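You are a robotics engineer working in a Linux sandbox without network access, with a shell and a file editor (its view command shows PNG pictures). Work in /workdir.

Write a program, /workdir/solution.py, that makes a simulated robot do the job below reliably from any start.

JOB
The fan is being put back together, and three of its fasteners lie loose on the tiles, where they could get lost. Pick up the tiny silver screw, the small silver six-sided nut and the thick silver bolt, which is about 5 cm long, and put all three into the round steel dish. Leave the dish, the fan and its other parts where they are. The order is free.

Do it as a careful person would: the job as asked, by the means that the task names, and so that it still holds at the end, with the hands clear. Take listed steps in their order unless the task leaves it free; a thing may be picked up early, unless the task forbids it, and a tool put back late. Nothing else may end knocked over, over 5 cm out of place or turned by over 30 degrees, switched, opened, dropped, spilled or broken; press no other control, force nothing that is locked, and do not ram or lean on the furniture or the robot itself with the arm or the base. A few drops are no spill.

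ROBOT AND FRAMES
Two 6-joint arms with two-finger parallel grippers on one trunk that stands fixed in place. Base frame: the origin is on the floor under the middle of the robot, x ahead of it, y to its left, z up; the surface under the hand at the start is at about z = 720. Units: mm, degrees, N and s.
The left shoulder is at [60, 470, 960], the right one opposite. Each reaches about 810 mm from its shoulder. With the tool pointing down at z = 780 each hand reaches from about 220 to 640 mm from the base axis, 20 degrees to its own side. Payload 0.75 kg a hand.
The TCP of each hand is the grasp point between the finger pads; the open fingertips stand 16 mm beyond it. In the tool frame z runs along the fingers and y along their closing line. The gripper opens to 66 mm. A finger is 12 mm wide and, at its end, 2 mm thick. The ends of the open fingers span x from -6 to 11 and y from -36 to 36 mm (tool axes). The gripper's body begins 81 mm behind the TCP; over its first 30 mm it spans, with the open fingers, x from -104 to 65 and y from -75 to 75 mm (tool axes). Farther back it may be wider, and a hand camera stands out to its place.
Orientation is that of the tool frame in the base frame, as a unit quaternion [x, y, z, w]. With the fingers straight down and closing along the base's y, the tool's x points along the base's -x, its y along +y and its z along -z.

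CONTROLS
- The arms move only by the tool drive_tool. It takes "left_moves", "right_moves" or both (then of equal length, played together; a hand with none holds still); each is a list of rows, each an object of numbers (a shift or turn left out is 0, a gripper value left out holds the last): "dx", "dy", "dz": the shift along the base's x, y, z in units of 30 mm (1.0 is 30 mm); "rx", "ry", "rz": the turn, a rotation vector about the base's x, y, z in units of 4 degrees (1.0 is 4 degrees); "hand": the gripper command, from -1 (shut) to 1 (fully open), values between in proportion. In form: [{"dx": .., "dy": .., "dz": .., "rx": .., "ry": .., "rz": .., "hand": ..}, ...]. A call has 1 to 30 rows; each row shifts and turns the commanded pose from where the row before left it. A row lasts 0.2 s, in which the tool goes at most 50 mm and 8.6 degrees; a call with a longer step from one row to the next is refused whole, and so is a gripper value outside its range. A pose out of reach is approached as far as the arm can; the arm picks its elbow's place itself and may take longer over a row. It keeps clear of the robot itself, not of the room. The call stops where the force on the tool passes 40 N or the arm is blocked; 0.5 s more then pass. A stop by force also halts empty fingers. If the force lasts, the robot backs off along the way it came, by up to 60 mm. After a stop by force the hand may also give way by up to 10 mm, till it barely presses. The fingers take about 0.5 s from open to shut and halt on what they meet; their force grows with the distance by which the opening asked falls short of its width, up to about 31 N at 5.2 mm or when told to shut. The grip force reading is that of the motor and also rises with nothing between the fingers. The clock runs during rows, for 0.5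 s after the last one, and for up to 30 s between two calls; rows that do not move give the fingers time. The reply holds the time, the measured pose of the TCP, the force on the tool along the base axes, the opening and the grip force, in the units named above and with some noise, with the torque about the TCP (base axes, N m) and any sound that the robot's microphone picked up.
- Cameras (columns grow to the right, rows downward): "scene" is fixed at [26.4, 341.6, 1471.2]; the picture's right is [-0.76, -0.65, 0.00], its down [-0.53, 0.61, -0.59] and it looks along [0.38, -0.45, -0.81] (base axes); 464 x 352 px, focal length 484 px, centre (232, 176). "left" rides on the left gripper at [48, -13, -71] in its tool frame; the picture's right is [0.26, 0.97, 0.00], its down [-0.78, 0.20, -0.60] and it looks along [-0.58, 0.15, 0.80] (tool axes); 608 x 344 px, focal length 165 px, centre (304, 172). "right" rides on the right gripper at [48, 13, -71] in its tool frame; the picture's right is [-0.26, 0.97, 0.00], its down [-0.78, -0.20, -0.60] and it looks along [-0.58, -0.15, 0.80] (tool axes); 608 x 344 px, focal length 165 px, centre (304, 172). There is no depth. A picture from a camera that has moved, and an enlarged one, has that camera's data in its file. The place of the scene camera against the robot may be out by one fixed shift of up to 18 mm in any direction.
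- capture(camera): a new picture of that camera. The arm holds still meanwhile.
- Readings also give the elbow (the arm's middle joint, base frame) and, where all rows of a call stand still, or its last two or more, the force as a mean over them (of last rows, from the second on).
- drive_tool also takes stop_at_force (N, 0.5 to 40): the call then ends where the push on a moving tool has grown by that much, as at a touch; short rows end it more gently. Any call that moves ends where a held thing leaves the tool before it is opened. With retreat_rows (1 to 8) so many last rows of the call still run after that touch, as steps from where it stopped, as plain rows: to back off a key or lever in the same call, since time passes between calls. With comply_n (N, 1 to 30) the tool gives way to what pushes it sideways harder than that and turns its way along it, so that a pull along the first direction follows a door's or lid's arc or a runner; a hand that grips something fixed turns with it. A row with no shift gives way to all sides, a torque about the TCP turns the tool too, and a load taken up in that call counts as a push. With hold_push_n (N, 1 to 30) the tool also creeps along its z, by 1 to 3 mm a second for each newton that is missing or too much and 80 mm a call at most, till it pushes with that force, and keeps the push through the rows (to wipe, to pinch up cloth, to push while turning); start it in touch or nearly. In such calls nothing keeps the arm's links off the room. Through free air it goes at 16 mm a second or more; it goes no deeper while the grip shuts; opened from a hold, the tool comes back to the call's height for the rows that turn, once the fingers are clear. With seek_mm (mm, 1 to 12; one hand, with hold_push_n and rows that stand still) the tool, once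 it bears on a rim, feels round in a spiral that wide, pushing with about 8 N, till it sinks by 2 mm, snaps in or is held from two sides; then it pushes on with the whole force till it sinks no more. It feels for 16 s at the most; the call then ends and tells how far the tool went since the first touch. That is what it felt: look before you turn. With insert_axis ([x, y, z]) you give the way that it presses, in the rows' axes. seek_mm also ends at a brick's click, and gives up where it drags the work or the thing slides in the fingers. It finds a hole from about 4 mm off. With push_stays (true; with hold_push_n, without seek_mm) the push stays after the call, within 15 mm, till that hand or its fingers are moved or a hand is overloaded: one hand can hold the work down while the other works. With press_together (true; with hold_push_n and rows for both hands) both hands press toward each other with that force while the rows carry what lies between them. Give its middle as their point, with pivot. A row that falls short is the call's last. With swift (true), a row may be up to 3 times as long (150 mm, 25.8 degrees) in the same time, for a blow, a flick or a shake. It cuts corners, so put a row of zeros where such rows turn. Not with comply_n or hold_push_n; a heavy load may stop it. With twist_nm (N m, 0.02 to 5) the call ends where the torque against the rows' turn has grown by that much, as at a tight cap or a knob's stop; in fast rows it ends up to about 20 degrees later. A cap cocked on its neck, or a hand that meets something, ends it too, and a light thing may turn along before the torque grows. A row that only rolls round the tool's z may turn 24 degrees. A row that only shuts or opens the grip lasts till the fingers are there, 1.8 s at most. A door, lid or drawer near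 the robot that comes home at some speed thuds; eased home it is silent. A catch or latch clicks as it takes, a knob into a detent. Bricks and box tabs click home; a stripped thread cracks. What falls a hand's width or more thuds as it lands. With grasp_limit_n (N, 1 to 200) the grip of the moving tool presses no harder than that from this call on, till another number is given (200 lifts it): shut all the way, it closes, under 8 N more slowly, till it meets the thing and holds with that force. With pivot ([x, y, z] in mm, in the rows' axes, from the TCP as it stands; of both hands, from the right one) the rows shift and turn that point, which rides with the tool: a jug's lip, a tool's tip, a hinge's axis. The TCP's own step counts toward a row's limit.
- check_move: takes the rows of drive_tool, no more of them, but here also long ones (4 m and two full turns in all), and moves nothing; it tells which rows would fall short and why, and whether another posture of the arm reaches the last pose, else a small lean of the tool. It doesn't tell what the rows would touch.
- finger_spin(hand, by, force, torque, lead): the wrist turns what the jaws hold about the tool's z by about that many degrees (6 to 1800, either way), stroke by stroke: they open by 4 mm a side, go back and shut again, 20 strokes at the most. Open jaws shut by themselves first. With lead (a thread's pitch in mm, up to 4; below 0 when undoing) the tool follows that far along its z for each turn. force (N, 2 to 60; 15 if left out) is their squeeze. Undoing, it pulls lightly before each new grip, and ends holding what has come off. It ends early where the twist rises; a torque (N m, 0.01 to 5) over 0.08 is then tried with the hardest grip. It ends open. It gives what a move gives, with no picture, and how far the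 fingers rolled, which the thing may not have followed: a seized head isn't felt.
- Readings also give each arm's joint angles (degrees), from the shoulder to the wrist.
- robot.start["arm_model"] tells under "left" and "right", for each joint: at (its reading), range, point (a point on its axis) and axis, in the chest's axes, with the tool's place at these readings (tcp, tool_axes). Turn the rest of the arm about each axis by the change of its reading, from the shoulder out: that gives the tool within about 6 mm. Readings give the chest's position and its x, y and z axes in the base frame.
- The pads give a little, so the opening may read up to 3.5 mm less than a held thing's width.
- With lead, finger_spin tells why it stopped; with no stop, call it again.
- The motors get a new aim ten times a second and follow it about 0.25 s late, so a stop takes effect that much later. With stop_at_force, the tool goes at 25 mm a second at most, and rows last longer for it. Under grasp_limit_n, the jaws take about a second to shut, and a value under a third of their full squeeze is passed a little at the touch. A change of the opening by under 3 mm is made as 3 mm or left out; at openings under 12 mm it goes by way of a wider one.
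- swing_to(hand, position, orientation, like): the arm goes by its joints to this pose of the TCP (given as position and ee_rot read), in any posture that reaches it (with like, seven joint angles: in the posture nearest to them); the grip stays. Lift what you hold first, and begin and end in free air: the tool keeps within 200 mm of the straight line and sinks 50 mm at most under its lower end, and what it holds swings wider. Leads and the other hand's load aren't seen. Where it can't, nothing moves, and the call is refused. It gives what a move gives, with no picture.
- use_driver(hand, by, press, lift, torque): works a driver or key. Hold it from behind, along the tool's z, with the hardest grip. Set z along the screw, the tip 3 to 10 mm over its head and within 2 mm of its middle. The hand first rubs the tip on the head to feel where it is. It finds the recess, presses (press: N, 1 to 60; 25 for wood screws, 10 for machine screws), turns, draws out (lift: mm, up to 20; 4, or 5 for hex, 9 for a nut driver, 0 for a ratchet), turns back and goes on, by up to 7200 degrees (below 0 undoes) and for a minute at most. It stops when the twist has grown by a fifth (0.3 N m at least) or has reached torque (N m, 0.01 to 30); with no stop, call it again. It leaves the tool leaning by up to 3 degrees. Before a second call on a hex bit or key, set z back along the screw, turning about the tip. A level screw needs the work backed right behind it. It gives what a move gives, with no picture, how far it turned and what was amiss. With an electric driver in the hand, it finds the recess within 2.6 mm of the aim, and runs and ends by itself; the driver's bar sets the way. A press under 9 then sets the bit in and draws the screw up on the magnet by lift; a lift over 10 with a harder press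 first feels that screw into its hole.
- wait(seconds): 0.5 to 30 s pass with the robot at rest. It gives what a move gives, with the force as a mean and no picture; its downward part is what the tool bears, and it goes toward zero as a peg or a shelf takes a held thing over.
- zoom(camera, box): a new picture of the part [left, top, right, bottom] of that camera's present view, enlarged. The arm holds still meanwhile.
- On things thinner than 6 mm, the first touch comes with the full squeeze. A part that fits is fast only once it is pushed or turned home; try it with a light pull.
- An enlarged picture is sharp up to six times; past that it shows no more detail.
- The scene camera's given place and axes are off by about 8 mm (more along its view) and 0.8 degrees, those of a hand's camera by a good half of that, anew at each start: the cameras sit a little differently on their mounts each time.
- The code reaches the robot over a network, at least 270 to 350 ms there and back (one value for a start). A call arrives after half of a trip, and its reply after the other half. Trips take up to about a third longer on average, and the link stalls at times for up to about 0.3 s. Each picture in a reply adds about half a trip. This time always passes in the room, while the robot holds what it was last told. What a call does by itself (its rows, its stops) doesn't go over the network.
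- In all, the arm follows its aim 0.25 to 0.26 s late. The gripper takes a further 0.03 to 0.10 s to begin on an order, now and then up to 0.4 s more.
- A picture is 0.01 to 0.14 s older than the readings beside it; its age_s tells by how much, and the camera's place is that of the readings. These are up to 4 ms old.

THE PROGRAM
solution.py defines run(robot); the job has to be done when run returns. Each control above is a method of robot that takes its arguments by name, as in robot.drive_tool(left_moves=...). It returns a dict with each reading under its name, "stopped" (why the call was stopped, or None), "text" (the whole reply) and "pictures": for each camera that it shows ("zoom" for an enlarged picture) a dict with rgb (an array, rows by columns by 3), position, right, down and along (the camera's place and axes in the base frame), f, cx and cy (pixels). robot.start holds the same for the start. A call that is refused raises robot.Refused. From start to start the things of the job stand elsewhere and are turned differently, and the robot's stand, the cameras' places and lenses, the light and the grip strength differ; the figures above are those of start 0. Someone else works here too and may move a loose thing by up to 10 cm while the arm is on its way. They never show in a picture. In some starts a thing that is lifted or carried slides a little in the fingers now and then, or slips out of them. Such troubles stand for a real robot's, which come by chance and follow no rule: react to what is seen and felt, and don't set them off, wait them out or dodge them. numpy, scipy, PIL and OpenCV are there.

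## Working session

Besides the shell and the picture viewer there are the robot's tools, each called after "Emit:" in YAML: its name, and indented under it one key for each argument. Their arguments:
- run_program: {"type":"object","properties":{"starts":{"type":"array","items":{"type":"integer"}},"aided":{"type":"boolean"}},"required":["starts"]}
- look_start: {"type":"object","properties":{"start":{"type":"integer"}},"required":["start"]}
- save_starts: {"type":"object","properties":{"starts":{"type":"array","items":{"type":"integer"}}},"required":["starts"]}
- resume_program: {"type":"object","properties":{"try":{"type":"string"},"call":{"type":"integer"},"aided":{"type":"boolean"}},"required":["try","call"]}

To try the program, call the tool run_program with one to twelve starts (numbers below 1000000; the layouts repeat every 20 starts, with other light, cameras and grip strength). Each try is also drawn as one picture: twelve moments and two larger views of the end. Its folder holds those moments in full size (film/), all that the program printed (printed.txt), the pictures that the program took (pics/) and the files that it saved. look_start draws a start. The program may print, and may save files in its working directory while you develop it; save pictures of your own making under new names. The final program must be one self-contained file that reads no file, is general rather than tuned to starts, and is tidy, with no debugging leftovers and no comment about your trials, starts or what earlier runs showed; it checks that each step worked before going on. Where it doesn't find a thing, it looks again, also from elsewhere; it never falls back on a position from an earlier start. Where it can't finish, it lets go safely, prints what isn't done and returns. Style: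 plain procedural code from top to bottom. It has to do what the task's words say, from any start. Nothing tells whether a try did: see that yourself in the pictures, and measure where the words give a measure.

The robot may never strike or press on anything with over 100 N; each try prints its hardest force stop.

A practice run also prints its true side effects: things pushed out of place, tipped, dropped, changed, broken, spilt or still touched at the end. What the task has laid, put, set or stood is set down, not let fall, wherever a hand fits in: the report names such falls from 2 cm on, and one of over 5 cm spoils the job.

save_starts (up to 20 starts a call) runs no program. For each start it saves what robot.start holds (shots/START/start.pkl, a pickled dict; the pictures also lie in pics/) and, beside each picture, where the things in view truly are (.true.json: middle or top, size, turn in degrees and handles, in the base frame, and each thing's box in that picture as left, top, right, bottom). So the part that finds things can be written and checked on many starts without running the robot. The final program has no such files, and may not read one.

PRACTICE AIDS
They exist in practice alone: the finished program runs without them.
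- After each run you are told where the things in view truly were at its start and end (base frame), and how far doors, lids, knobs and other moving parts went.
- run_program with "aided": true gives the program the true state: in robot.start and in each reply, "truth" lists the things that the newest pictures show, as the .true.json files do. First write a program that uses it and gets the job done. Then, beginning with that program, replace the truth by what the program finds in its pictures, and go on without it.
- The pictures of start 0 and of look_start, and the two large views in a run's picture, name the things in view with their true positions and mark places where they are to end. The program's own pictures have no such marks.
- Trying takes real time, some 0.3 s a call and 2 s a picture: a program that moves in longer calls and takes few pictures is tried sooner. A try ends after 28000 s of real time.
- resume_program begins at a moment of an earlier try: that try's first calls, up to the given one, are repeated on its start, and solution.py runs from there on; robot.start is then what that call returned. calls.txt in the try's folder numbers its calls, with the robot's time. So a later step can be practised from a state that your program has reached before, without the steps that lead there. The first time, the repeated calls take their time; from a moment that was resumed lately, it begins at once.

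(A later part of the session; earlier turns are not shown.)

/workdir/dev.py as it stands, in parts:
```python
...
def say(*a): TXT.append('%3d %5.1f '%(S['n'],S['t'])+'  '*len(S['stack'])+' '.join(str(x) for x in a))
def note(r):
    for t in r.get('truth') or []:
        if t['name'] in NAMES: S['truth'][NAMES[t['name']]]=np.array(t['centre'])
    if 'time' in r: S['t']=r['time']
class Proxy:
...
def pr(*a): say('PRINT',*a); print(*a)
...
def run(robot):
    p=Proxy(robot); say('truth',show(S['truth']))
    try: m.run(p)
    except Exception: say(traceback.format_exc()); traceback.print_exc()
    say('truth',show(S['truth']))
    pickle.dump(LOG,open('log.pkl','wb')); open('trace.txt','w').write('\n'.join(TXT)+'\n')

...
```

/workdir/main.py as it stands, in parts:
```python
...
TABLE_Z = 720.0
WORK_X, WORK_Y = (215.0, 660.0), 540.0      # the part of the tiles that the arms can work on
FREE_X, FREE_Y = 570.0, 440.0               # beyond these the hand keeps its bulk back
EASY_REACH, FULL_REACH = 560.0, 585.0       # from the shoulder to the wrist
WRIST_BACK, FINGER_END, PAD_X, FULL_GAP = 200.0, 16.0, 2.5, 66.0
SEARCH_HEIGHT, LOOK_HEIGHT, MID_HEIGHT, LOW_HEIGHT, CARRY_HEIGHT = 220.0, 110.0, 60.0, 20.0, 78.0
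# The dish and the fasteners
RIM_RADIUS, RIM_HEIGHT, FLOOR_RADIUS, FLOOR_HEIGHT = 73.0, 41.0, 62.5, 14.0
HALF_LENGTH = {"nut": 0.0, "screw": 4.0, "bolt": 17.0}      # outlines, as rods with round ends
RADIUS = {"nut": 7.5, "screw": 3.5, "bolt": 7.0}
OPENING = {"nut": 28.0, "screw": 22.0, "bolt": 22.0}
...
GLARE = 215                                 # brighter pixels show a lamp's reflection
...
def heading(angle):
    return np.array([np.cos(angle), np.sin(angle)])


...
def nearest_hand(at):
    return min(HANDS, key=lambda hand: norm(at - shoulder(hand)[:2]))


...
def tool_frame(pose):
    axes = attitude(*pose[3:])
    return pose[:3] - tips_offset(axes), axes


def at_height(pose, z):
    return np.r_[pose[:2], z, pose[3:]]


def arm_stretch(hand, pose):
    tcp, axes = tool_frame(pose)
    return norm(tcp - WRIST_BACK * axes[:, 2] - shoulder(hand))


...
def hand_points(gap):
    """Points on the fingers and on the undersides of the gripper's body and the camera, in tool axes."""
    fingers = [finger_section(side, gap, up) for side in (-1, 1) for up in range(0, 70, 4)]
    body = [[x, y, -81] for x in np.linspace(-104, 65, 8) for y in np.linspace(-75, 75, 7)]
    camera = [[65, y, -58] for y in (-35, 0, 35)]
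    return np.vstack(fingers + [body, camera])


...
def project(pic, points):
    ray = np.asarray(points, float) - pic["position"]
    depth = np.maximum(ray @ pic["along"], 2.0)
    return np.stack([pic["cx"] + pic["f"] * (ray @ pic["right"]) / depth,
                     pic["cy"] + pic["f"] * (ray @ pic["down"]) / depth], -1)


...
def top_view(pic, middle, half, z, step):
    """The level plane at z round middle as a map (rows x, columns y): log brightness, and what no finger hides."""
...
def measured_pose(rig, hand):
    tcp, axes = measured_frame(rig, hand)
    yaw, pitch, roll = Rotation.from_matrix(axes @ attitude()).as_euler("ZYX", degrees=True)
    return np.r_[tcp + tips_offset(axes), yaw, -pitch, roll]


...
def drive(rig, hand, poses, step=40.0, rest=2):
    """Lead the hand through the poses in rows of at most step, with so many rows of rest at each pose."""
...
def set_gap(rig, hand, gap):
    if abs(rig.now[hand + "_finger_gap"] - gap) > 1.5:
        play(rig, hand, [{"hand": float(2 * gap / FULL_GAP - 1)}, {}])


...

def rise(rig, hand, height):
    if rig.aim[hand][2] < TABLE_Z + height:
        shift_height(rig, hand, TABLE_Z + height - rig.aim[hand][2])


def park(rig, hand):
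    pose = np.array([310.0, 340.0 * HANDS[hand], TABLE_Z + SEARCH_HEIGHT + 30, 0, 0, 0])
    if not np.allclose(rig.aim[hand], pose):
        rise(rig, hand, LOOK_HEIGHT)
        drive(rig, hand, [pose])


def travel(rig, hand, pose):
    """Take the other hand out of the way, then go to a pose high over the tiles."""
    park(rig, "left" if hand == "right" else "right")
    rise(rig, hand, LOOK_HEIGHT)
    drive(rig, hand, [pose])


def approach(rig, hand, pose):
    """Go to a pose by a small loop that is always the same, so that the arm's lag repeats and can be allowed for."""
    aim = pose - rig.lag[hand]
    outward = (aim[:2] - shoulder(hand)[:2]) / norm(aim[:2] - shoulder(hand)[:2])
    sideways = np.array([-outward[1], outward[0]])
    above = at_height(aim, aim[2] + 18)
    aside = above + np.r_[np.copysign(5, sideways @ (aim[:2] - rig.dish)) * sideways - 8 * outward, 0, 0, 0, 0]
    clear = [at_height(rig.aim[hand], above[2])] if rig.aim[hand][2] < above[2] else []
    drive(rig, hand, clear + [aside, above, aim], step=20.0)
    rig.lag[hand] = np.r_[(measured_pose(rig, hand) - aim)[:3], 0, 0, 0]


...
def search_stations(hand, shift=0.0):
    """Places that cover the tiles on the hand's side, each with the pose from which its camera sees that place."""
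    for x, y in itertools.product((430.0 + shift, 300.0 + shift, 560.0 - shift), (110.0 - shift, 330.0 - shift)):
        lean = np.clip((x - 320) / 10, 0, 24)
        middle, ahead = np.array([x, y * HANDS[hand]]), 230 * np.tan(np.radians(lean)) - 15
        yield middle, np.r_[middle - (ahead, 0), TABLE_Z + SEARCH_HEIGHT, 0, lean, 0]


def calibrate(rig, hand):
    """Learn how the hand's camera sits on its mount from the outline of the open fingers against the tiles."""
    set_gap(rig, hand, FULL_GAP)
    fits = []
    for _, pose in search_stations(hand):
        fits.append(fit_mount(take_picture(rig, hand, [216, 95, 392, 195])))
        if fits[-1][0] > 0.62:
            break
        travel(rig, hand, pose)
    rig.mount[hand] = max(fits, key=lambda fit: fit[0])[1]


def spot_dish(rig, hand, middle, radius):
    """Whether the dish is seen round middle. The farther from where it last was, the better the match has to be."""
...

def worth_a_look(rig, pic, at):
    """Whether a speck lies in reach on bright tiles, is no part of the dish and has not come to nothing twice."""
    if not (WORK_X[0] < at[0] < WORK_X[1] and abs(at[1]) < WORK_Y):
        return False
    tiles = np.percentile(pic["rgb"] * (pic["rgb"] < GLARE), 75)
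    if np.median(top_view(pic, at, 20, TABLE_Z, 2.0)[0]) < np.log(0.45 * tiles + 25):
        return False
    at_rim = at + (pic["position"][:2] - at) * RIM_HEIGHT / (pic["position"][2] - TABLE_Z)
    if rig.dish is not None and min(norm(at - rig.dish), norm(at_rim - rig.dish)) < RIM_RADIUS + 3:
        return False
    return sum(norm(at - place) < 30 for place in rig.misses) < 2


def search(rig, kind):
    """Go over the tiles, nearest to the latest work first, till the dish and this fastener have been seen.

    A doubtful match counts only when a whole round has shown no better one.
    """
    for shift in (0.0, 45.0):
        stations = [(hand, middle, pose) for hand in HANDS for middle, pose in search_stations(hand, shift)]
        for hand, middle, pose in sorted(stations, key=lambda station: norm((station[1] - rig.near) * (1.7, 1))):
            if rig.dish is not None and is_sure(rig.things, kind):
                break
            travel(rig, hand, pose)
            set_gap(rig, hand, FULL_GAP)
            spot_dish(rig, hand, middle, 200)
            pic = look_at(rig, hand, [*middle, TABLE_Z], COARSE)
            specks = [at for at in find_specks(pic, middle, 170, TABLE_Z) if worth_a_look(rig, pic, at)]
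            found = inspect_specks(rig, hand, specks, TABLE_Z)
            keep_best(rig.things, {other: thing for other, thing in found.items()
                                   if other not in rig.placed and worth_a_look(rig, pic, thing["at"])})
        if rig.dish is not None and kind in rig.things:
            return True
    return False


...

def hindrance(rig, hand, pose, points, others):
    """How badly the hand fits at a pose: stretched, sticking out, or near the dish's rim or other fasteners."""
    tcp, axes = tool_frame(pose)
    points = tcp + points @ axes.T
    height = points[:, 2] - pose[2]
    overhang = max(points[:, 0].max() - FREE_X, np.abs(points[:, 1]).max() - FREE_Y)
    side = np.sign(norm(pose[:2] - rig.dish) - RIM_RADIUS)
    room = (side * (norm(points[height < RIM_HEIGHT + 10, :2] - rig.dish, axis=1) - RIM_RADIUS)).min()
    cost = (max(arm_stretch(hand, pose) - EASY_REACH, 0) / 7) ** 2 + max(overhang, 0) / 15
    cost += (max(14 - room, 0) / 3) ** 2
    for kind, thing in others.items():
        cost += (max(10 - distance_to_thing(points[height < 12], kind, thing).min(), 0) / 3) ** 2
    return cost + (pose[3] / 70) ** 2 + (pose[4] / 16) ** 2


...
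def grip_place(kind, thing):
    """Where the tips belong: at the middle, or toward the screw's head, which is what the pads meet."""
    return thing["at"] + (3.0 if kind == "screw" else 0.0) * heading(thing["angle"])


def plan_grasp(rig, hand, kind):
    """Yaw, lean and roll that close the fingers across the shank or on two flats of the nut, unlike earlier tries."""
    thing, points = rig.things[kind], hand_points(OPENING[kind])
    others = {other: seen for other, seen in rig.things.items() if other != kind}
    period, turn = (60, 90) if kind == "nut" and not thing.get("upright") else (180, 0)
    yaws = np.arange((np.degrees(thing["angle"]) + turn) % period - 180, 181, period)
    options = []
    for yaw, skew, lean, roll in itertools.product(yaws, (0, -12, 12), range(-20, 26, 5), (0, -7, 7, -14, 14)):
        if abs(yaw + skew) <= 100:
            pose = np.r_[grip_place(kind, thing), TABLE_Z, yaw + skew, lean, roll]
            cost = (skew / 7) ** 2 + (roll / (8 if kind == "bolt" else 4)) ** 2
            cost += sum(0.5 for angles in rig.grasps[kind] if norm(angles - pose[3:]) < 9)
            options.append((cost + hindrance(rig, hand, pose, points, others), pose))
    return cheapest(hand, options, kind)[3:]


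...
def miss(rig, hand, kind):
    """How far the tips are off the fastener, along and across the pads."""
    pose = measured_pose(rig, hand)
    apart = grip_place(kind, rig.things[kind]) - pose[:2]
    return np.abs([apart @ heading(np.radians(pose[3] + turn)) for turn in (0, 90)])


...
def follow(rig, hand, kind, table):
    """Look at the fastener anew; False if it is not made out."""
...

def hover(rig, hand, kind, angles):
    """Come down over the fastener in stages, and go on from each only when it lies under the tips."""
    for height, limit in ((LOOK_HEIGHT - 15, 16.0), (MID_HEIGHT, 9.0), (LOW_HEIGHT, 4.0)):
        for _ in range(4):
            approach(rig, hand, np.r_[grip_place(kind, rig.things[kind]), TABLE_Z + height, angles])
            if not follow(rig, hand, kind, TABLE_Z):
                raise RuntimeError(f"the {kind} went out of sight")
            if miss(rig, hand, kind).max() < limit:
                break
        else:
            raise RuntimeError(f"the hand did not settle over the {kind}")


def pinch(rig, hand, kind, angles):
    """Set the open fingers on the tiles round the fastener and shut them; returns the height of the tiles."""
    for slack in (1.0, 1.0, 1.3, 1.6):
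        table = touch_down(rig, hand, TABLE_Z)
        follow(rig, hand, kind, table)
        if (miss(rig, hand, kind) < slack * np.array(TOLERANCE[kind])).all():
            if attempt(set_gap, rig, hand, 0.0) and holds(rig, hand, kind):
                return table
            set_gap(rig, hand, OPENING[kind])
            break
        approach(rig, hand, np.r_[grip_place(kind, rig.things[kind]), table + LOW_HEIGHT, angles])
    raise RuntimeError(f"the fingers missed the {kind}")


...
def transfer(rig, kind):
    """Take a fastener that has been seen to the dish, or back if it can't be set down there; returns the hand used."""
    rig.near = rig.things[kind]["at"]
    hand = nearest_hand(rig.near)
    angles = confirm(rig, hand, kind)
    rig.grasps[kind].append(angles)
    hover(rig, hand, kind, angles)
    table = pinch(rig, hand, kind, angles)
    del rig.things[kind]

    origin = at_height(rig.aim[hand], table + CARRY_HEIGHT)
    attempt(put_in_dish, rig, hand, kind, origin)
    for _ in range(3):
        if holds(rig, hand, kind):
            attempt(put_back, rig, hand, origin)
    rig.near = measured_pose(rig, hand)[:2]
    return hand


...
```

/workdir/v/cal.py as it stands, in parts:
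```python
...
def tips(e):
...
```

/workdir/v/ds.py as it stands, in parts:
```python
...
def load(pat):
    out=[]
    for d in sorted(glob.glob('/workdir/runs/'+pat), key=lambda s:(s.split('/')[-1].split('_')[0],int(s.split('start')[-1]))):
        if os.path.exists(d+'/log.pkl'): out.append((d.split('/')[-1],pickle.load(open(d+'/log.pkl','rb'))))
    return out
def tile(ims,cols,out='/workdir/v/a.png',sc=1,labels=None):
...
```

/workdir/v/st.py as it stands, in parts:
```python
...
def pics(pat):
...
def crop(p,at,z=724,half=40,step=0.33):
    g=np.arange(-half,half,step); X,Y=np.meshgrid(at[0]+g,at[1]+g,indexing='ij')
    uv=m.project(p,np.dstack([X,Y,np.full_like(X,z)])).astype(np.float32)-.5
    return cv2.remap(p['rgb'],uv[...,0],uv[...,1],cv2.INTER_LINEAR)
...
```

```bash
cd /workdir && grep -v "find_specks\|-> {}\|spot_dish\|miss " runs/024_start315/trace.txt | cut -c1-190 | sed -n 5,84p; python3 - <<'E'
import pickle,numpy as np
L=pickle.load(open('/workdir/runs/024_start315/log.pkl','rb'))
last=None
for e in L:
    if e['tag']=='pic':
        k=(tuple(e['T'].get('dish',[])),tuple(e['T'].get('nut',[])))
        if k!=last: print(e['n'],e['stack'],[list(map(int,x)) for x in k]); last=k
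E
```

```text
  1   0.0 > calibrate (right)
  1   0.0   set_gap (right, 66.00) -> None gap 65.9 
  2   0.0   fit_mount (pic) -> (0.63, [-8.2 -2.   3.5])  
  2   0.0 > search (nut)
  4   6.8   travel (left, [315. 110. 940.   0.   0.   0.]) -> None  
  4   6.8   set_gap (left, 66.00) -> None gap 65.9 
  5   6.8   match_dish (pic, [300. 110.], 200) -> (0.76, [298.5 -26.4])  
  7   6.8   find_fasteners (pic, [371.8 102.2], 720.00, None, False) -> {nut:0.64@[371.1 101.6]/2, screw:1.00@[392.5 133. ]/180}  
 14   6.8 search  -> True  [5.3s]
 14   6.8 > confirm (left, nut)
 14   6.8   plan_grasp (left, nut) -> [-27.   0.   0.]  
 15  19.4   travel (left, [371.1 101.6 830.  -27.    0.    0. ]) -> None  
 16  20.9   set_gap (left, 28.00) -> None gap 28.0 
 17  20.9   find_fasteners (pic, [371.1 101.6], 720.00, None, False) -> {nut:0.56@[377.5 111.9]/2, screw:0.99@[398.8 142.3]/180}  
 18  20.9   match_dish (pic, [298.5 -26.4], 120) -> (0.55, [308.3 -12.1])  
 18  20.9   plan_grasp (left, nut) -> [-27.9   0.    0. ]  
 18  20.9 confirm  -> [-27.9   0.    0. ]  
 18  20.9 > hover (left, nut, [-27.9   0.    0. ])
 19  25.7   approach (left, [377.5 111.9 815.  -27.9   0.    0. ]) -> None err [ 0.8  0.8 -2.   0.2  0.4 -0.4] 
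 20  25.7   find_fasteners (pic, [377.5 111.9], 720.00, nut, False) -> {nut:0.78@[378.3 113.5]/4, screw:1.00@[399.7 145.2]/180}  
 21  29.4   approach (left, [378.3 113.5 780.  -27.9   0.    0. ]) -> None err [-1.3  2.3  0.2  0.2  0.2 -0.3] 
 22  29.4   find_fasteners (pic, [378.3 113.5], 720.00, nut, False) -> {nut:0.70@[379.2 116.1]/3, screw:0.99@[400.6 147.7]/180}  
 23  33.5   approach (left, [379.2 116.1 740.  -27.9   0.    0. ]) -> None err [-1.4  1.7  1.8  0.2 -0.1 -0.2] 
 24  33.5   find_fasteners (pic, [379.2 116.1], 720.00, nut, False) -> {nut:0.49@[379.9 118.5]/3}  
 24  33.5 > pinch (left, nut, [-27.9   0.    0. ])
 24  33.5   > touch_down (left, 720.00)
 25  35.9     z aim 727.0 [384.3 117.5 754.2] F [-11.   16.2  19. ] gap 26.7
 26  37.0     z aim 724.5 [386.7 117.9 751.9] F [-4.7 10.4 17.9] gap 26.6
 27  38.1     z aim 722.0 [387.1 118.1 751. ] F [-6.  13.9 18.8] gap 26.5
 28  39.3     z aim 719.5 [388.2 118.8 749.5] F [-7.3 16.4 19.1] gap 26.5
 29  40.3     z aim 717.0 [389.3 119.2 748.8] F [-5.5 15.1 21.2] gap 26.3
 30  41.4     z aim 714.5 [391.4 120.7 747.1] F [-4.2 17.1 22. ] gap 26.0
 31  42.5     z aim 712.0 [393.8 122.6 744.5] F [-0.5 15.6 20.8] gap 25.8
 32  43.6     z aim 709.5 [394.3 121.5 743.8] F [-5.2 19.1 23.7] gap 26.0
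 33  44.8     z aim 707.0 [395.3 120.5 743.4] F [-5.3 18.3 24.3] gap 26.0
 34  46.3     STOP time: 46.3 | left_position: [394.2, 119.7, 737.5] | left_ee_rot: [0.234, 0.972, -0.004, 0.013] | left_ft_force: [5.7, -5.5, 3.1] | left_ft_torque: [0.05, 0.14, -0.05] | le
 34  46.3     z aim 704.5 [394.2 119.7 737.5] F [ 5.7 -5.5  3.1] gap 27.7
 34  46.3     !! touch_down the left arm did not get there: stopped in row 1 (left hand): the force on the tool passed its limit at 40 N (the readings are from after the stop); the commanded
 34  46.3   !! pinch the left arm did not get there: stopped in row 1 (left hand): the force on the tool passed its limit at 40 N (the readings are from after the stop); the commanded pose i
 34  46.3 PRINT the left arm did not get there: stopped in row 1 (left hand): the force on the tool passed its limit at 40 N (the readings are from after the stop); the commanded pose is now
 34  46.3 > search (nut)
 34  46.3 search  -> True  
 34  46.3 > confirm (left, nut)
 34  46.3   plan_grasp (left, nut) -> [33.8  0.   0. ]  
 36  51.9   travel (left, [379.9 118.5 830.   33.8   0.    0. ]) -> None  
 36  51.9   set_gap (left, 28.00) -> None gap 28.0 
 37  51.9   find_fasteners (pic, [379.9 118.5], 720.00, None, False) -> {screw:1.00@[398.6 144.8]/180}  
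 38  54.8   travel (left, [359.1 104.6 830.   33.8  12.    0. ]) -> None  
 38  54.8   set_gap (left, 28.00) -> None gap 28.0 
 39  54.8   find_fasteners (pic, [379.9 118.5], 720.00, None, False) -> {screw:1.00@[392.8 144.1]/171}  
 39  54.8   !! confirm the nut is not where it was seen
 39  54.8 PRINT the nut is not where it was seen
 39  54.8 > search (nut)
 40  58.4   travel (left, [400.3 110.  940.    0.   11.    0. ]) -> None  
 41  59.8   set_gap (left, 66.00) -> None gap 65.9 
 42  59.8   match_dish (pic, [430. 110.], 200) -> (0.39, [353.6  -3.9])  
 44  59.8   find_fasteners (pic, [374.2 107.8], 720.00, None, False) -> {screw:1.00@[395.6 141.4]/174}  
 46  59.8   find_fasteners (pic, [356.8 181.2], 720.00, None, False) -> {screw:0.87@[395.5 141.4]/163}  
 52  72.8   travel (left, [315. 110. 940.   0.   0.   0.]) -> None  
 52  72.8   set_gap (left, 66.00) -> None gap 65.9 
 53  72.8   match_dish (pic, [300. 110.], 200) -> (0.82, [352.5 -11.4])  
 55  72.8   find_fasteners (pic, [373.8 100.8], 720.00, None, False) -> {screw:1.00@[392.6 133.5]/169}  
 63  85.8   travel (left, [400.3 330.  940.    0.   11.    0. ]) -> None  
 63  85.8   set_gap (left, 66.00) -> None gap 65.9 
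 64  85.8   match_dish (pic, [430. 330.], 200) -> (0.18, [546.9 391.4])  
 68  85.8   find_fasteners (pic, [409.2 183.8], 720.00, None, False) -> {screw:0.63@[403.3 137.8]/176}  
 76 101.8   travel (right, [ 400.3 -110.   940.     0.    11.     0. ]) -> None  
 76 101.8   set_gap (right, 66.00) -> None gap 65.9 
 77 101.8   match_dish (pic, [ 430. -110.], 200) -> (0.53, [377.5   0.9])  
 81 101.8   find_fasteners (pic, [ 353.8 -151.8], 720.00, None, False) -> {bolt:0.60@[ 368.5 -151.5]/6}  
 84 111.6   travel (left, [315. 330. 940.   0.   0.   0.]) -> None  
 84 111.6   set_gap (left, 66.00) -> None gap 65.9 
 85 111.6   match_dish (pic, [300. 330.], 200) -> (0.20, [183.1 400.4])  
 89 111.6   find_fasteners (pic, [433.8 168.8], 720.00, None, False) -> {screw:0.80@[401.6 127.6]/163}  
 92 121.7   travel (right, [ 315. -110.  940.    0.    0.    0.]) -> None  
 92 121.7   set_gap (right, 66.00) -> None gap 65.9 
 93 121.7   match_dish (pic, [ 300. -110.], 200) -> (0.68, [358.4  15.9])  
 95 121.7   find_fasteners (pic, [ 385.2 -141.8], 720.00, None, False) -> {bolt:0.81@[ 365.6 -145.2]/2}  
 98 130.8   travel (left, [472.6 110.  940.    0.   24.    0. ]) -> None  
 98 130.8   set_gap (left, 66.00) -> None gap 65.9 
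1 ['calibrate'] [[320, 4, 741], [382, 127, 723]]
22 ['hover'] [[372, 23, 741], [382, 127, 723]]
37 ['confirm'] [[364, 15, 741], [382, 124, 726]]
396 ['look_into_dish'] [[359, 14, 741], [382, 124, 726]]
473 ['put_in_dish'] [[359, 14, 741], [336, 18, 809]]
492 ['look_into_dish'] [[359, 14, 741], [336, 22, 740]]
```

```bash
cd /workdir/v && cat > mv.py <<'E'
import sys,glob,pickle,numpy as np
np.set_printoptions(precision=0,suppress=True,linewidth=220)
for pat in sys.argv[1:]:
  for f in sorted(glob.glob('/workdir/runs/%s*/log.pkl'%pat)):
    P=[e for e in pickle.load(open(f,'rb')) if e['tag']=='pic']
    picked=False
    for a,b in zip(P,P[1:]):
        if 'put_in_dish' in b['stack']: picked=True
        for k in a['T']:
            d=np.linalg.norm(a['T'][k]-b['T'][k])
            if d>12 and (k=='dish' or (b['T'][k][2]<728 and a['T'][k][2]<728)):
                print(f.split('/')[3],k,'%.0f'%d,a['n'],b['n'],b['stack'][-1:],'z %.0f>%.0f'%(a['pic']['tcp'][2],b['pic']['tcp'][2]),'dist %.0f>%.0f'%(np.linalg.norm(a['pic']['tcp']-a['T'][k]),np.linalg.norm(b['pic']['tcp']-a['T'][k])),'picked' if picked else '')
E
python3 mv.py 007 008 009 010 020 021 022 023 024 > mv.txt; grep -c . mv.txt; grep -v " nut " mv.txt; grep " nut " mv.txt | head -14
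```

```text
15
024_start315 dish 55 20 22 ['hover'] z 829>796 dist 152>137 
008_start3 nut 94 35 37 ['hover'] z 798>754 dist 75>31 
008_start9 nut 72 30 32 ['hover'] z 795>754 dist 72>32 
009_start22 nut 64 78 80 ['hover'] z 831>796 dist 109>73 
009_start25 nut 64 84 86 ['hover'] z 829>794 dist 106>72 
021_start231 nut 68 17 19 ['hover'] z 795>754 dist 72>31 
021_start232 nut 93 68 70 ['hover'] z 830>796 dist 108>75 
021_start259 nut 89 76 78 ['hover'] z 797>755 dist 74>32 
022_start213 nut 73 18 20 ['hover'] z 795>754 dist 72>31 
023_start300 nut 94 19 21 ['hover'] z 794>755 dist 72>33 
023_start307 nut 75 16 18 ['hover'] z 831>794 dist 108>71 
023_start309 nut 72 36 38 ['hover'] z 831>793 dist 108>71 
024_start313 nut 83 17 19 ['hover'] z 832>795 dist 110>73 
024_start314 nut 52 48 50 ['hover'] z 794>755 dist 71>32 
024_start319 nut 90 53 55 ['hover'] z 831>797 dist 108>74 
```

```bash
cd /workdir && cp main.py v/main_024.py && python3 - <<'E'
s=open('main.py').read()
old=s[s.index('def hindrance('):s.index('    for kind, thing in others.items():\n        cost +=')]
new='''def placed_at(pose, points):
    tcp, axes = tool_frame(pose)
    return tcp + points @ axes.T


def rim_room(rig, pose, points):
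    """How far the hand's points, as placed at a pose, keep from the dish's rim; below zero they meet it."""
    low = points[points[:, 2] < pose[2] + RIM_HEIGHT + 10, :2]
    return (np.sign(norm(pose[:2] - rig.dish) - RIM_RADIUS) * (norm(low - rig.dish, axis=1) - RIM_RADIUS)).min()


def hindrance(rig, hand, pose, points, others):
    """How badly the hand fits at a pose: stretched, sticking out, or near the dish's rim or other fasteners."""
    points = placed_at(pose, points)
    overhang = max(points[:, 0].max() - FREE_X, np.abs(points[:, 1]).max() - FREE_Y)
    cost = (max(arm_stretch(hand, pose) - EASY_REACH, 0) / 7) ** 2 + max(overhang, 0) / 15
    cost += (max(14 - rim_room(rig, pose, points), 0) / 3) ** 2
'''
s=s.replace(old,new)
s=s.replace("points[height < 12], kind","points[points[:, 2] < pose[2] + 12], kind")
old=s[s.index('def hover('):s.index('def pinch(')]
new='''def check_way(rig, hand, kind, angles):
    """Look at the dish anew, in case it has been moved to where the hand is to go."""
    before, pose = rig.dish, np.r_[grip_place(kind, rig.things[kind]), TABLE_Z, angles]
    spot_dish(rig, hand, rig.dish, 120)
    if norm(rig.dish - before) > 15 and rim_room(rig, pose, placed_at(pose, hand_points(OPENING[kind]))) < 8:
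        raise RuntimeError("the dish has come in the way")


def hover(rig, hand, kind, angles):
    """Come down over the fastener in stages, and go on from each only when it lies under the tips."""
    for height, limit in ((LOOK_HEIGHT - 15, 16.0), (MID_HEIGHT, 9.0), (LOW_HEIGHT, 4.0)):
        for _ in range(4):
            approach(rig, hand, np.r_[grip_place(kind, rig.things[kind]), TABLE_Z + height, angles])
            if not follow(rig, hand, kind, TABLE_Z):
                raise RuntimeError(f"the {kind} went out of sight")
            check_way(rig, hand, kind, angles)
            if miss(rig, hand, kind).max() < limit:
                break
        else:
            raise RuntimeError(f"the hand did not settle over the {kind}")


'''
s=s.replace(old,new)
open('main.py','w').write(s)
E
grep -n "pose\[2\] + 12" main.py; awk 'length>120' main.py
```

```text
621:        cost += (max(10 - distance_to_thing(points[points[:, 2] < pose[2] + 12], kind, thing).min(), 0) / 3) ** 2
```

Emit:
run_program:
  starts: [315,335,331,338,327,332]
  aided: true

```text
start 315: the program ran to its end; ended at 293 s after 222 calls; force stops 0; side effects: none; picture: runs/025_start315/film.png
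truly, at the start (base frame, mm): steel parts dish middle [320.0, 4.0, 741.0], turned -112.0 degrees; pivot nut middle [382.0, 127.0, 723.0], turned -25.0 degrees; pivot bolt middle [363.0, -150.0, 725.0], turned -90.0 degrees; speed knob middle [576.0, 50.0, 737.0], turned -50.0 degrees; front guard middle [793.0, 129.0, 930.0], turned 18.0 degrees
truly, at the end (base frame, mm): plate screw middle [293.0, 5.0, 737.0], turned -82.0 degrees; steel parts dish middle [320.0, 4.0, 741.0], turned -112.0 degrees; pivot nut middle [341.0, 5.0, 737.0], turned 1.0 degrees; pivot bolt middle [319.0, 22.0, 739.0], turned -93.0 degrees
truly, parts that move: fan rotor turns from 0 (shut) to 360 (open) degrees: 0 at the start, 0 to 0 on the way, 0 at the end
The nut is in the dish.
The screw is in the dish.
The bolt is in the dish.

start 335: the program ran to its end; ended at 736 s after 551 calls; force stops 0; side effects: none; picture: runs/025_start335/film.png
truly, at the start (base frame, mm): steel parts dish middle [320.0, 4.0, 741.0], turned -112.0 degrees; pivot nut middle [382.0, 127.0, 723.0], turned -25.0 degrees; pivot bolt middle [363.0, -150.0, 725.0], turned -90.0 degrees
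truly, at the end (base frame, mm): plate screw middle [378.0, 58.0, 737.0], turned -87.0 degrees; steel parts dish middle [355.0, 56.0, 741.0], turned -112.0 degrees; pivot nut middle [382.0, 127.0, 723.0], turned -25.0 degrees; pivot bolt middle [328.0, 34.0, 740.0], turned -63.0 degrees
truly, parts that move: fan rotor turns from 0 (shut) to 360 (open) degrees: 0 at the start, 0 to 0 on the way, 0 at the end
the nut went out of sight
the nut is not where it was seen
the nut is not where it was seen
Not done: the nut isn't seen in the dish.
The screw is in the dish.
The bolt is in the dish.

start 331: the program ran to its end; ended at 295 s after 234 calls; force stops 0; side effects: none; picture: runs/025_start331/film.png
truly, at the start (base frame, mm): steel parts dish middle [315.0, -27.0, 741.0], turned 76.0 degrees; pivot nut middle [354.0, 141.0, 723.0], turned -3.0 degrees; pivot bolt middle [363.0, -150.0, 725.0], turned -90.0 degrees; cross-head screwdriver middle [725.0, -144.0, 733.0], turned 93.0 degrees; front guard middle [793.0, 129.0, 930.0], turned 18.0 degrees; mains cord middle [700.0, -180.0, 731.0]
truly, at the end (base frame, mm): plate screw middle [340.0, -4.0, 737.0], turned -85.0 degrees; steel parts dish middle [315.0, -27.0, 741.0], turned 76.0 degrees; pivot nut middle [291.0, -5.0, 737.0], turned 2.0 degrees; pivot bolt middle [312.0, -58.0, 740.0], turned -86.0 degrees
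truly, parts that move: fan rotor turns from 0 (shut) to 360 (open) degrees: 0 at the start, 0 to 0 on the way, 0 at the end
The nut is in the dish.
The screw is in the dish.
The bolt is in the dish.

start 338: the program ran to its end; ended at 300 s after 238 calls; force stops 0; side effects: none; picture: runs/025_start338/film.png
truly, at the start (base frame, mm): steel parts dish middle [382.0, -3.0, 741.0], turned 113.0 degrees; pivot nut middle [458.0, 163.0, 723.0], turned -127.0 degrees; pivot bolt middle [363.0, -150.0, 725.0], turned -90.0 degrees; speed knob middle [576.0, 50.0, 737.0], turned -50.0 degrees; front guard middle [793.0, 129.0, 930.0], turned 18.0 degrees
truly, at the end (base frame, mm): plate screw middle [401.0, 15.0, 737.0], turned -91.0 degrees; steel parts dish middle [382.0, -3.0, 741.0], turned 113.0 degrees; pivot nut middle [355.0, 14.0, 737.0], turned -124.0 degrees; pivot bolt middle [379.0, -39.0, 739.0], turned -92.0 degrees
truly, parts that move: fan rotor turns from 0 (shut) to 360 (open) degrees: 0 at the start, 0 to 0 on the way, 0 at the end
The nut is in the dish.
The screw is in the dish.
The bolt is in the dish.

start 327: the program ran to its end; ended at 255 s after 194 calls; force stops 0; side effects: none; picture: runs/025_start327/film.png
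truly, at the start (base frame, mm): steel parts dish middle [386.0, -75.0, 741.0], turned 16.0 degrees; pivot nut middle [434.0, 168.0, 723.0], turned 100.0 degrees; pivot bolt middle [413.0, -200.0, 725.0], turned -90.0 degrees
truly, at the end (base frame, mm): plate screw middle [400.0, -42.0, 737.0], turned -104.0 degrees; steel parts dish middle [386.0, -75.0, 741.0], turned 16.0 degrees; pivot nut middle [368.0, -48.0, 737.0], turned 59.0 degrees; pivot bolt middle [388.0, -115.0, 739.0], turned -86.0 degrees
truly, parts that move: fan rotor turns from 0 (shut) to 360 (open) degrees: 0 at the start, 0 to 0 on the way, 0 at the end
The nut is in the dish.
The screw is in the dish.
The bolt is in the dish.

start 332: the program ran to its end; ended at 282 s after 212 calls; force stops 0; side effects: none; picture: runs/025_start332/film.png
truly, at the start (base frame, mm): steel parts dish middle [324.0, -28.0, 741.0], turned 31.0 degrees; pivot nut middle [518.0, 153.0, 723.0], turned -79.0 degrees; pivot bolt middle [363.0, -200.0, 725.0], turned -90.0 degrees; speed knob middle [576.0, 0.0, 737.0], turned -50.0 degrees; front guard middle [793.0, 79.0, 930.0], turned 18.0 degrees; cross-head screwdriver middle [725.0, -194.0, 733.0], turned 93.0 degrees
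truly, at the end (base frame, mm): plate screw middle [298.0, -21.0, 737.0], turned -89.0 degrees; steel parts dish middle [324.0, -28.0, 741.0], turned 31.0 degrees; pivot nut middle [341.0, -6.0, 737.0], turned -62.0 degrees; pivot bolt middle [336.0, -54.0, 739.0], turned -88.0 degrees
truly, parts that move: fan rotor turns from 0 (shut) to 360 (open) degrees: 0 at the start, 0 to 0 on the way, 0 at the end; swivel neck turns from -40 (shut) to 40 (open) degrees: -24.6 at the start, -24.6 to -24.6 on the way, -24.6 at the end
The nut is in the dish.
The screw is in the dish.
The bolt is in the dish.
```

```bash
cd /workdir/v && grep -v "z aim\|set_gap\|find_specks\|-> {}\|spot_dish\|miss " ../runs/025_start335/trace.txt | cut -c1-170 | sed -n 8,36p; python3 - <<'E'
from st import *
ims=[];lab=[]
for e in pics('025_start335'):
    p=e['pic']; T=e['T']
    if e['hand']=='left' and T['dish'][1]>30 and p['f']>400 and e['n']<330:
        uv=m.project(p,T['nut'])
        if 40<uv[0]<560 and 30<uv[1]<310:
            ims.append(crop(p,T['nut'],724,45,0.45)); lab.append('%d %s %d,%d,%d'%(e['n'],e['stack'][0][:4],*(p['position']-T['nut'])))
print(len(ims)); tile(ims[:21],7,labels=lab)
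E
```

```text
  5   6.6   match_dish (pic, [300. 110.], 200) -> (0.78, [306.  -20.4])  
  7   6.6   find_fasteners (pic, [374.2 101.8], 720.00, None, False) -> {nut:0.81@[373.8 101.5]/3, screw:0.98@[393.9 133.1]/174}  
 14   6.6 search  -> True  [5.1s]
 14   6.6 > confirm (left, nut)
 14   6.6   plan_grasp (left, nut) -> [-26.   0.   0.]  
 15  19.4   travel (left, [373.8 101.5 830.  -26.    0.    0. ]) -> None  
 17  20.9   find_fasteners (pic, [373.8 101.5], 720.00, None, False) -> {nut:0.85@[378.  111.6]/4, screw:0.95@[399.2 143.7]/-8}  
 18  20.9   match_dish (pic, [306.  -20.4], 120) -> (0.66, [309.7 -12.1])  
 18  20.9   plan_grasp (left, nut) -> [-25.8   0.    0. ]  
 18  20.9 confirm  -> [-25.8   0.    0. ]  
 18  20.9 > hover (left, nut, [-25.8   0.    0. ])
 19  25.6   approach (left, [378.  111.6 815.  -25.8   0.    0. ]) -> None err [ 0.1  1.8 -0.6 -0.3  0.1 -0.9] 
 20  25.6   find_fasteners (pic, [378.  111.6], 720.00, nut, False) -> {nut:0.91@[379.1 113.4]/5, screw:1.00@[400.2 145.4]/180}  
 21  25.6   match_dish (pic, [309.7 -12.1], 120) -> (0.59, [313.5 -14.4])  
 22  30.2   approach (left, [379.1 113.4 780.  -25.8   0.    0. ]) -> None err [-1.1  1.6 -0.6 -0.3 -0.  -0.8] 
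 23  30.2   find_fasteners (pic, [379.1 113.4], 720.00, nut, False) -> {screw:0.98@[399.3 147.3]/176}  
 23  30.2   !! hover the nut went out of sight
 23  30.2 PRINT the nut went out of sight
 23  30.2 > search (nut)
 23  30.2 search  -> True  
 23  30.2 > confirm (left, nut)
 23  30.2   plan_grasp (left, nut) -> [36.  0.  0.]  
 25  36.1   travel (left, [379.1 113.4 830.   36.    0.    0. ]) -> None  
 26  36.1   find_fasteners (pic, [379.1 113.4], 720.00, None, False) -> {screw:0.99@[400.2 144.6]/174}  
 27  38.9   travel (left, [358.9  98.7 830.   36.   12.    0. ]) -> None  
 28  38.9   find_fasteners (pic, [379.1 113.4], 720.00, None, False) -> {screw:0.97@[392.6 143.9]/174}  
 28  38.9   !! confirm the nut is not where it was seen
 28  38.9 PRINT the nut is not where it was seen
 28  38.9 > search (nut)
26
```

View /workdir/v/a.png

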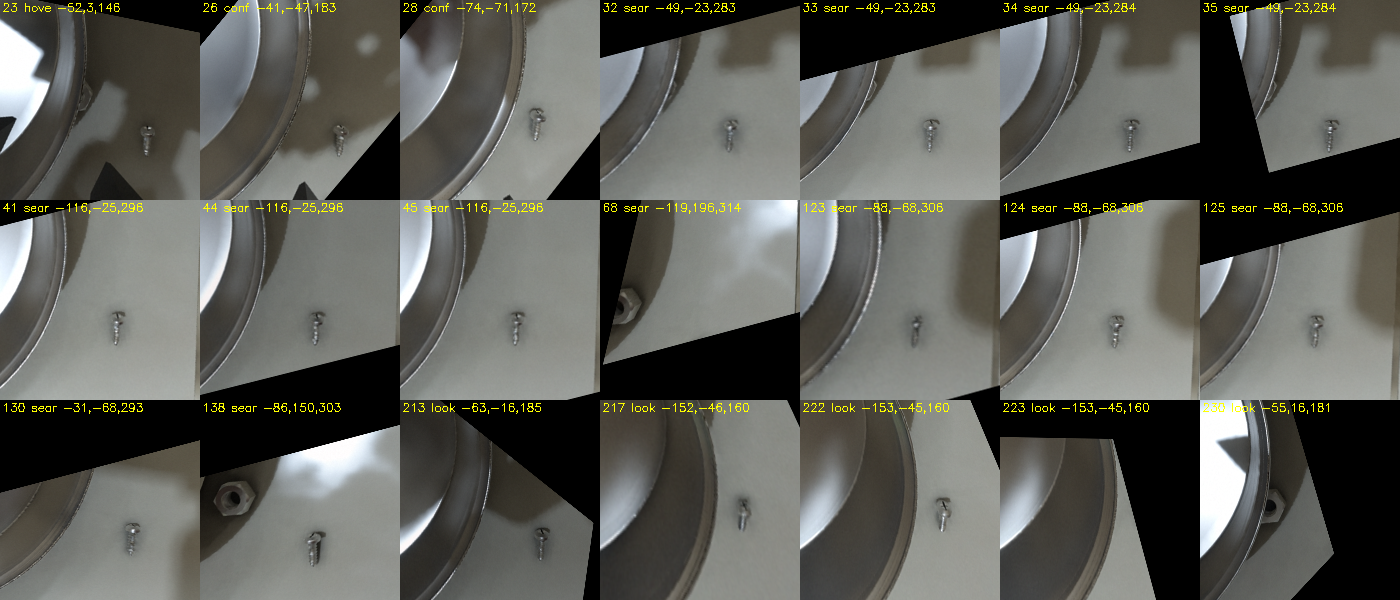

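```bash
cd /workdir/v && cat > foot.py <<'E'
from st import *
from types import SimpleNamespace as NS
dish=None
for e in pics(sys.argv[1]):
    p=e['pic']; T=e['T']
    for name,a,r in e.get('calls',[]):
        if name=='match_dish' and r[0]>0.24 and np.linalg.norm(r[1]-T['dish'][:2])<45: dish=r[1]; ds=(e['n'],r[0])
        if name=='find_specks' and e['stack'][:1]==['search'] and e['n']<200:
            off=p['position']-T['nut']; out=(T['nut']-T['dish'])[:2]; out/=np.linalg.norm(out)
            if np.abs(a[0]-T['nut'][:2]).max()>190: continue
            near=[(i,s) for i,s in enumerate(r) if np.linalg.norm(s-T['nut'][:2])<40]
            tiles=np.percentile(p['rgb']*(p['rgb']<m.GLARE),75)
            print(e['n'],'mid',a[0],'cam out %.0f'%(off[:2]@out),'dish',dish,'%d %.2f'%ds)
            for i,s in near:
                g=m.top_view(p,s,20,720,2.0)[0]
                ar=s+(p['position'][:2]-s)*41/(p['position'][2]-720)
                print('    ',i,s,'bright %.2f %.2f'%((np.exp(np.median(g))-25)/tiles,(np.exp(np.percentile(g,85))-25)/tiles),'r %.0f rim %.0f'%(np.linalg.norm(s-dish),np.linalg.norm(ar-dish)))
E
python3 foot.py 025_start335
```

```text
6 mid [300. 110.] cam out -75 dish [306.  -20.4] 5 0.78
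     0 [374.2 101.8] bright 1.05 1.08 r 140 rim 134
     1 [390.2 133.2] bright 1.06 1.07 r 175 rim 164
32 mid [430. 110.] cam out -40 dish [346.1  39.6] 31 0.55
     0 [393.8 141.2] bright 0.82 0.85 r 112 rim 104
     1 [374.2 115.2] bright 0.66 0.79 r 81 rim 77
     4 [403.2  97.2] bright 0.71 0.83 r 81 rim 75
40 mid [300. 110.] cam out -65 dish [345.   33.6] 39 0.79
     0 [390.8 135.2] bright 0.94 1.00 r 112 rim 101
     8 [360.2 111.8] bright 0.76 0.92 r 80 rim 77
     9 [378.2 108.8] bright 0.83 0.93 r 82 rim 76
79 mid [560. 110.] cam out -18 dish [348.   53.4] 72 0.61
123 mid [345.  65.] cam out -95 dish [348.  35.] 122 0.75
     0 [392.8 134.2] bright 0.89 0.96 r 109 rim 95
     4 [385.2 110.8] bright 0.81 0.88 r 84 rim 73
     6 [357.2 118.2] bright 0.77 0.87 r 84 rim 75
     9 [405.2  99.2] bright 0.79 0.94 r 86 rim 73
128 mid [475.  65.] cam out -75 dish [352.1  44. ] 127 0.29
     1 [395.8 141.8] bright 0.79 0.83 r 107 rim 94
     4 [400.8 106.8] bright 0.65 0.75 r 79 rim 70
137 mid [345. 285.] cam out 110 dish [352.1  44. ] 127 0.29
     0 [400.8 133.2] bright 0.93 0.96 r 102 rim 114
147 mid [515.  65.] cam out -67 dish [352.5  54.9] 141 0.69
155 mid [475. 285.] cam out 130 dish [352.5  54.9] 141 0.69
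173 mid [515. 285.] cam out 138 dish [376.1  44.4] 159 0.38
```

```bash
cd /workdir && python3 - <<'E'
s=open('main.py').read()
def rep(a,b):
    global s
    assert s.count(a)==1,(s.count(a),a)
    s=s.replace(a,b)
def between(a,b): return s[s.index(a):s.index(b)]

rep("""RIM_RADIUS, RIM_HEIGHT, FLOOR_RADIUS, FLOOR_HEIGHT = 73.0, 41.0, 62.5, 14.0
""","""RIM_RADIUS, RIM_HEIGHT, FLOOR_RADIUS, FLOOR_HEIGHT = 73.0, 41.0, 62.5, 14.0
CLEAR_RADIUS = 100.0                        # nearer to the dish's middle, the overhanging rim is in the way
""")
rep(between('def rise(','def park('),'''def raised(rig, pose, z):
    """The pose at height z; from the foot of the dish it also draws out from under the rim."""
    if rig.dish is not None and FLOOR_RADIUS - 10 < (radius := norm(pose[:2] - rig.dish)) < CLEAR_RADIUS:
        return np.r_[rig.dish + (pose[:2] - rig.dish) * CLEAR_RADIUS / radius, z, pose[3:]]
    return at_height(pose, z)


def rise(rig, hand, height):
    if rig.aim[hand][2] < TABLE_Z + height:
        drive(rig, hand, [raised(rig, rig.aim[hand], TABLE_Z + height)], step=15.0, rest=0)


''')
rep("above = at_height(aim, aim[2] + 18)","above = raised(rig, aim, aim[2] + 18)")
rep("clear = [at_height(rig.aim[hand], above[2])]","clear = [raised(rig, rig.aim[hand], above[2])]")
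rep("origin = at_height(rig.aim[hand], table + CARRY_HEIGHT)","origin = raised(rig, rig.aim[hand], table + CARRY_HEIGHT)")

rep('''def calibrate(''','''def dish_stations(dish):
    """Places round the foot of the dish, each with a hand and a pose from which its camera sees under the rim."""
    for bearing in (45, 90, 135, -45, -90, -135):
        middle = dish + (RIM_RADIUS + 10) * heading(np.radians(bearing))
        pose = np.r_[middle, TABLE_Z + LOOK_HEIGHT, np.clip(bearing - np.copysign(180, bearing), -100, 100), 15, 0]
        if arm_stretch(nearest_hand(middle), pose) < FULL_REACH:
            yield nearest_hand(middle), middle, pose


def calibrate(''')
rep(between('def worth_a_look(','def search(rig'),'''def worth_a_look(rig, pic, at):
    """Whether a speck lies in reach on the tiles, is no part of the dish and has not come to nothing twice."""
    if not (WORK_X[0] < at[0] < WORK_X[1] and abs(at[1]) < WORK_Y):
        return False
    if sum(norm(at - place) < 30 for place in rig.misses) >= 2:
        return False
    if rig.dish is not None:
        at_rim = at + (pic["position"][:2] - at) * RIM_HEIGHT / (pic["position"][2] - TABLE_Z)
        if norm(at_rim - rig.dish) < RIM_RADIUS + 3:
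            return False
        if norm(at - rig.dish) < CLEAR_RADIUS:      # the tiles may be dark here, in the dish's shadow
            return norm(at - rig.dish) > FLOOR_RADIUS + 3
    tiles = np.percentile(pic["rgb"] * (pic["rgb"] < GLARE), 75)
    return np.median(top_view(pic, at, 20, TABLE_Z, 2.0)[0]) > np.log(0.45 * tiles + 25)


''')
rep('''for middle, pose in search_stations(hand, shift)]
''','''for middle, pose in search_stations(hand, shift)]
        if shift and rig.dish is not None:
            stations += dish_stations(rig.dish)
''')
rep(between('def rim_room(','def hindrance('),'''def rim_room(rig, pose, points):
    """How far the hand's points keep from the dish's wall, inside it or on their way down to the tiles beside it."""
    height, radius = points[:, 2] - pose[2], norm(points[:, :2] - rig.dish, axis=1)
    outside = np.interp(height + LOW_HEIGHT, (0, RIM_HEIGHT), (FLOOR_RADIUS, RIM_RADIUS))
    room = RIM_RADIUS - radius if pose[2] > TABLE_Z else radius - outside
    return room[height < RIM_HEIGHT + 10].min()


''')
rep('''    thing, points = rig.things[kind], hand_points(OPENING[kind])
''','''    line_of_sight = [[PAD_X + 7 + 0.5 * up, 0, FINGER_END - up] for up in range(20, 70, 4)]
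    thing, points = rig.things[kind], np.vstack([hand_points(OPENING[kind]), line_of_sight])
''')
rep('''            if not follow(rig, hand, kind, TABLE_Z):
                raise RuntimeError(f"the {kind} went out of sight")
            check_way(rig, hand, kind, angles)
''','''            check_way(rig, hand, kind, angles)
            if not follow(rig, hand, kind, TABLE_Z):
                raise RuntimeError(f"the {kind} went out of sight")
''')
open('main.py','w').write(s)

d=open('dev.py').read()
d=d.replace("    p=Proxy(robot); say('truth'","    p=Proxy(robot); prepare(p); say('truth'")
d+='''
def fresh_start(p):
    r=dict(p.r.drive_tool(left_moves=[{}],right_moves=[{}])); note(r)
    r['pictures']={c:(lambda q:(note(q),q['pictures'][c])[1])(p.r.capture(camera=c)) for c in ('left','right')}
    p.start=r
def prepare(p):
    """dev only: resumed starts, and dragging the dish next to a fastener"""
    from types import SimpleNamespace
    if 'arm_model' not in p.start or 'left_position' not in p.start or 'left' not in p.start.get('pictures',{}) or p.start.get('time',0)>1: return fresh_start(p)
    if not os.path.exists('/workdir/v/drag.flag'): return
    rng=np.random.default_rng(int(abs(p.start['left_position'][0])*1000+p.start['pictures']['left']['rgb'].sum()))
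    kind=open('/workdir/v/drag.flag').read().split(); kind=kind[rng.integers(len(kind))]
    T=S['truth']; at={'nut':T['nut'][:2],'bolt':T['bolt'][:2],'screw':T['bolt'][:2]+[42,310]}[kind]
    u=at-T['dish'][:2]; b=np.arctan2(u[1],u[0])+rng.uniform(-0.5,0.5); dist=rng.uniform(75,92)+(10 if kind=='bolt' else 0)
    target=at-dist*m.heading(b); hand='right' if kind=='bolt' else 'left'
    rig=SimpleNamespace(robot=p.r,now=p.start,dish=None); rig.aim={h:m.measured_pose(rig,h) for h in m.HANDS}
    dish=T['dish'][:2].copy(); way=(target-dish)/np.linalg.norm(target-dish)
    m.travel(rig,hand,np.r_[dish+30*way,830,0,10,0]); m.set_gap(rig,hand,0)
    m.drive(rig,hand,[np.r_[dish+30*way,741,0,10,0],np.r_[target+50*way,741,0,10,0]],8.0)
    for _ in range(5):
        note(p.r.capture(camera=hand)); err=(target-T['dish'][:2])@way
        if err<1.5: break
        m.drive(rig,hand,[rig.aim[hand]+np.r_[0.8*err*way,0,0,0,0]],4.0)
    m.drive(rig,hand,[rig.aim[hand]-np.r_[30*way,0,0,0,0]],10.0); m.park(rig,hand); m.set_gap(rig,hand,66)
    fresh_start(p); u=at-T['dish'][:2]
    pr('STAGED',kind,'dist %.0f bearing %.0f'%(np.linalg.norm(u),np.degrees(np.arctan2(u[1],u[0]))),'dish',T['dish'])
'''
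open('dev.py','w').write(d)
E
awk 'length>120' main.py; python3 -c "import dev"; wc -l main.py
```

```text
877 main.py
```

Emit:
resume_program:
  try: "025_start335"
  call: 25
  aided: true

```text
start 335: the program ran to its end; ended at 526 s after 359 calls; force stops 0; side effects: none; picture: runs/026_start335/film.png
truly, at the start (base frame, mm): steel parts dish middle [320.0, 4.0, 741.0], turned -112.0 degrees; pivot nut middle [382.0, 127.0, 723.0], turned -25.0 degrees; pivot bolt middle [363.0, -150.0, 725.0], turned -90.0 degrees
truly, at the end (base frame, mm): plate screw middle [334.0, 40.0, 737.0], turned -82.0 degrees; steel parts dish middle [351.0, 41.0, 741.0], turned -114.0 degrees; pivot nut middle [372.0, 39.0, 737.0], turned 63.0 degrees; pivot bolt middle [351.0, 56.0, 739.0], turned -63.0 degrees
truly, parts that move: fan rotor turns from 0 (shut) to 360 (open) degrees: 0 at the start, 0 to 0 on the way, 0 at the end
The nut is in the dish.
The screw is in the dish.
The bolt is in the dish.
```

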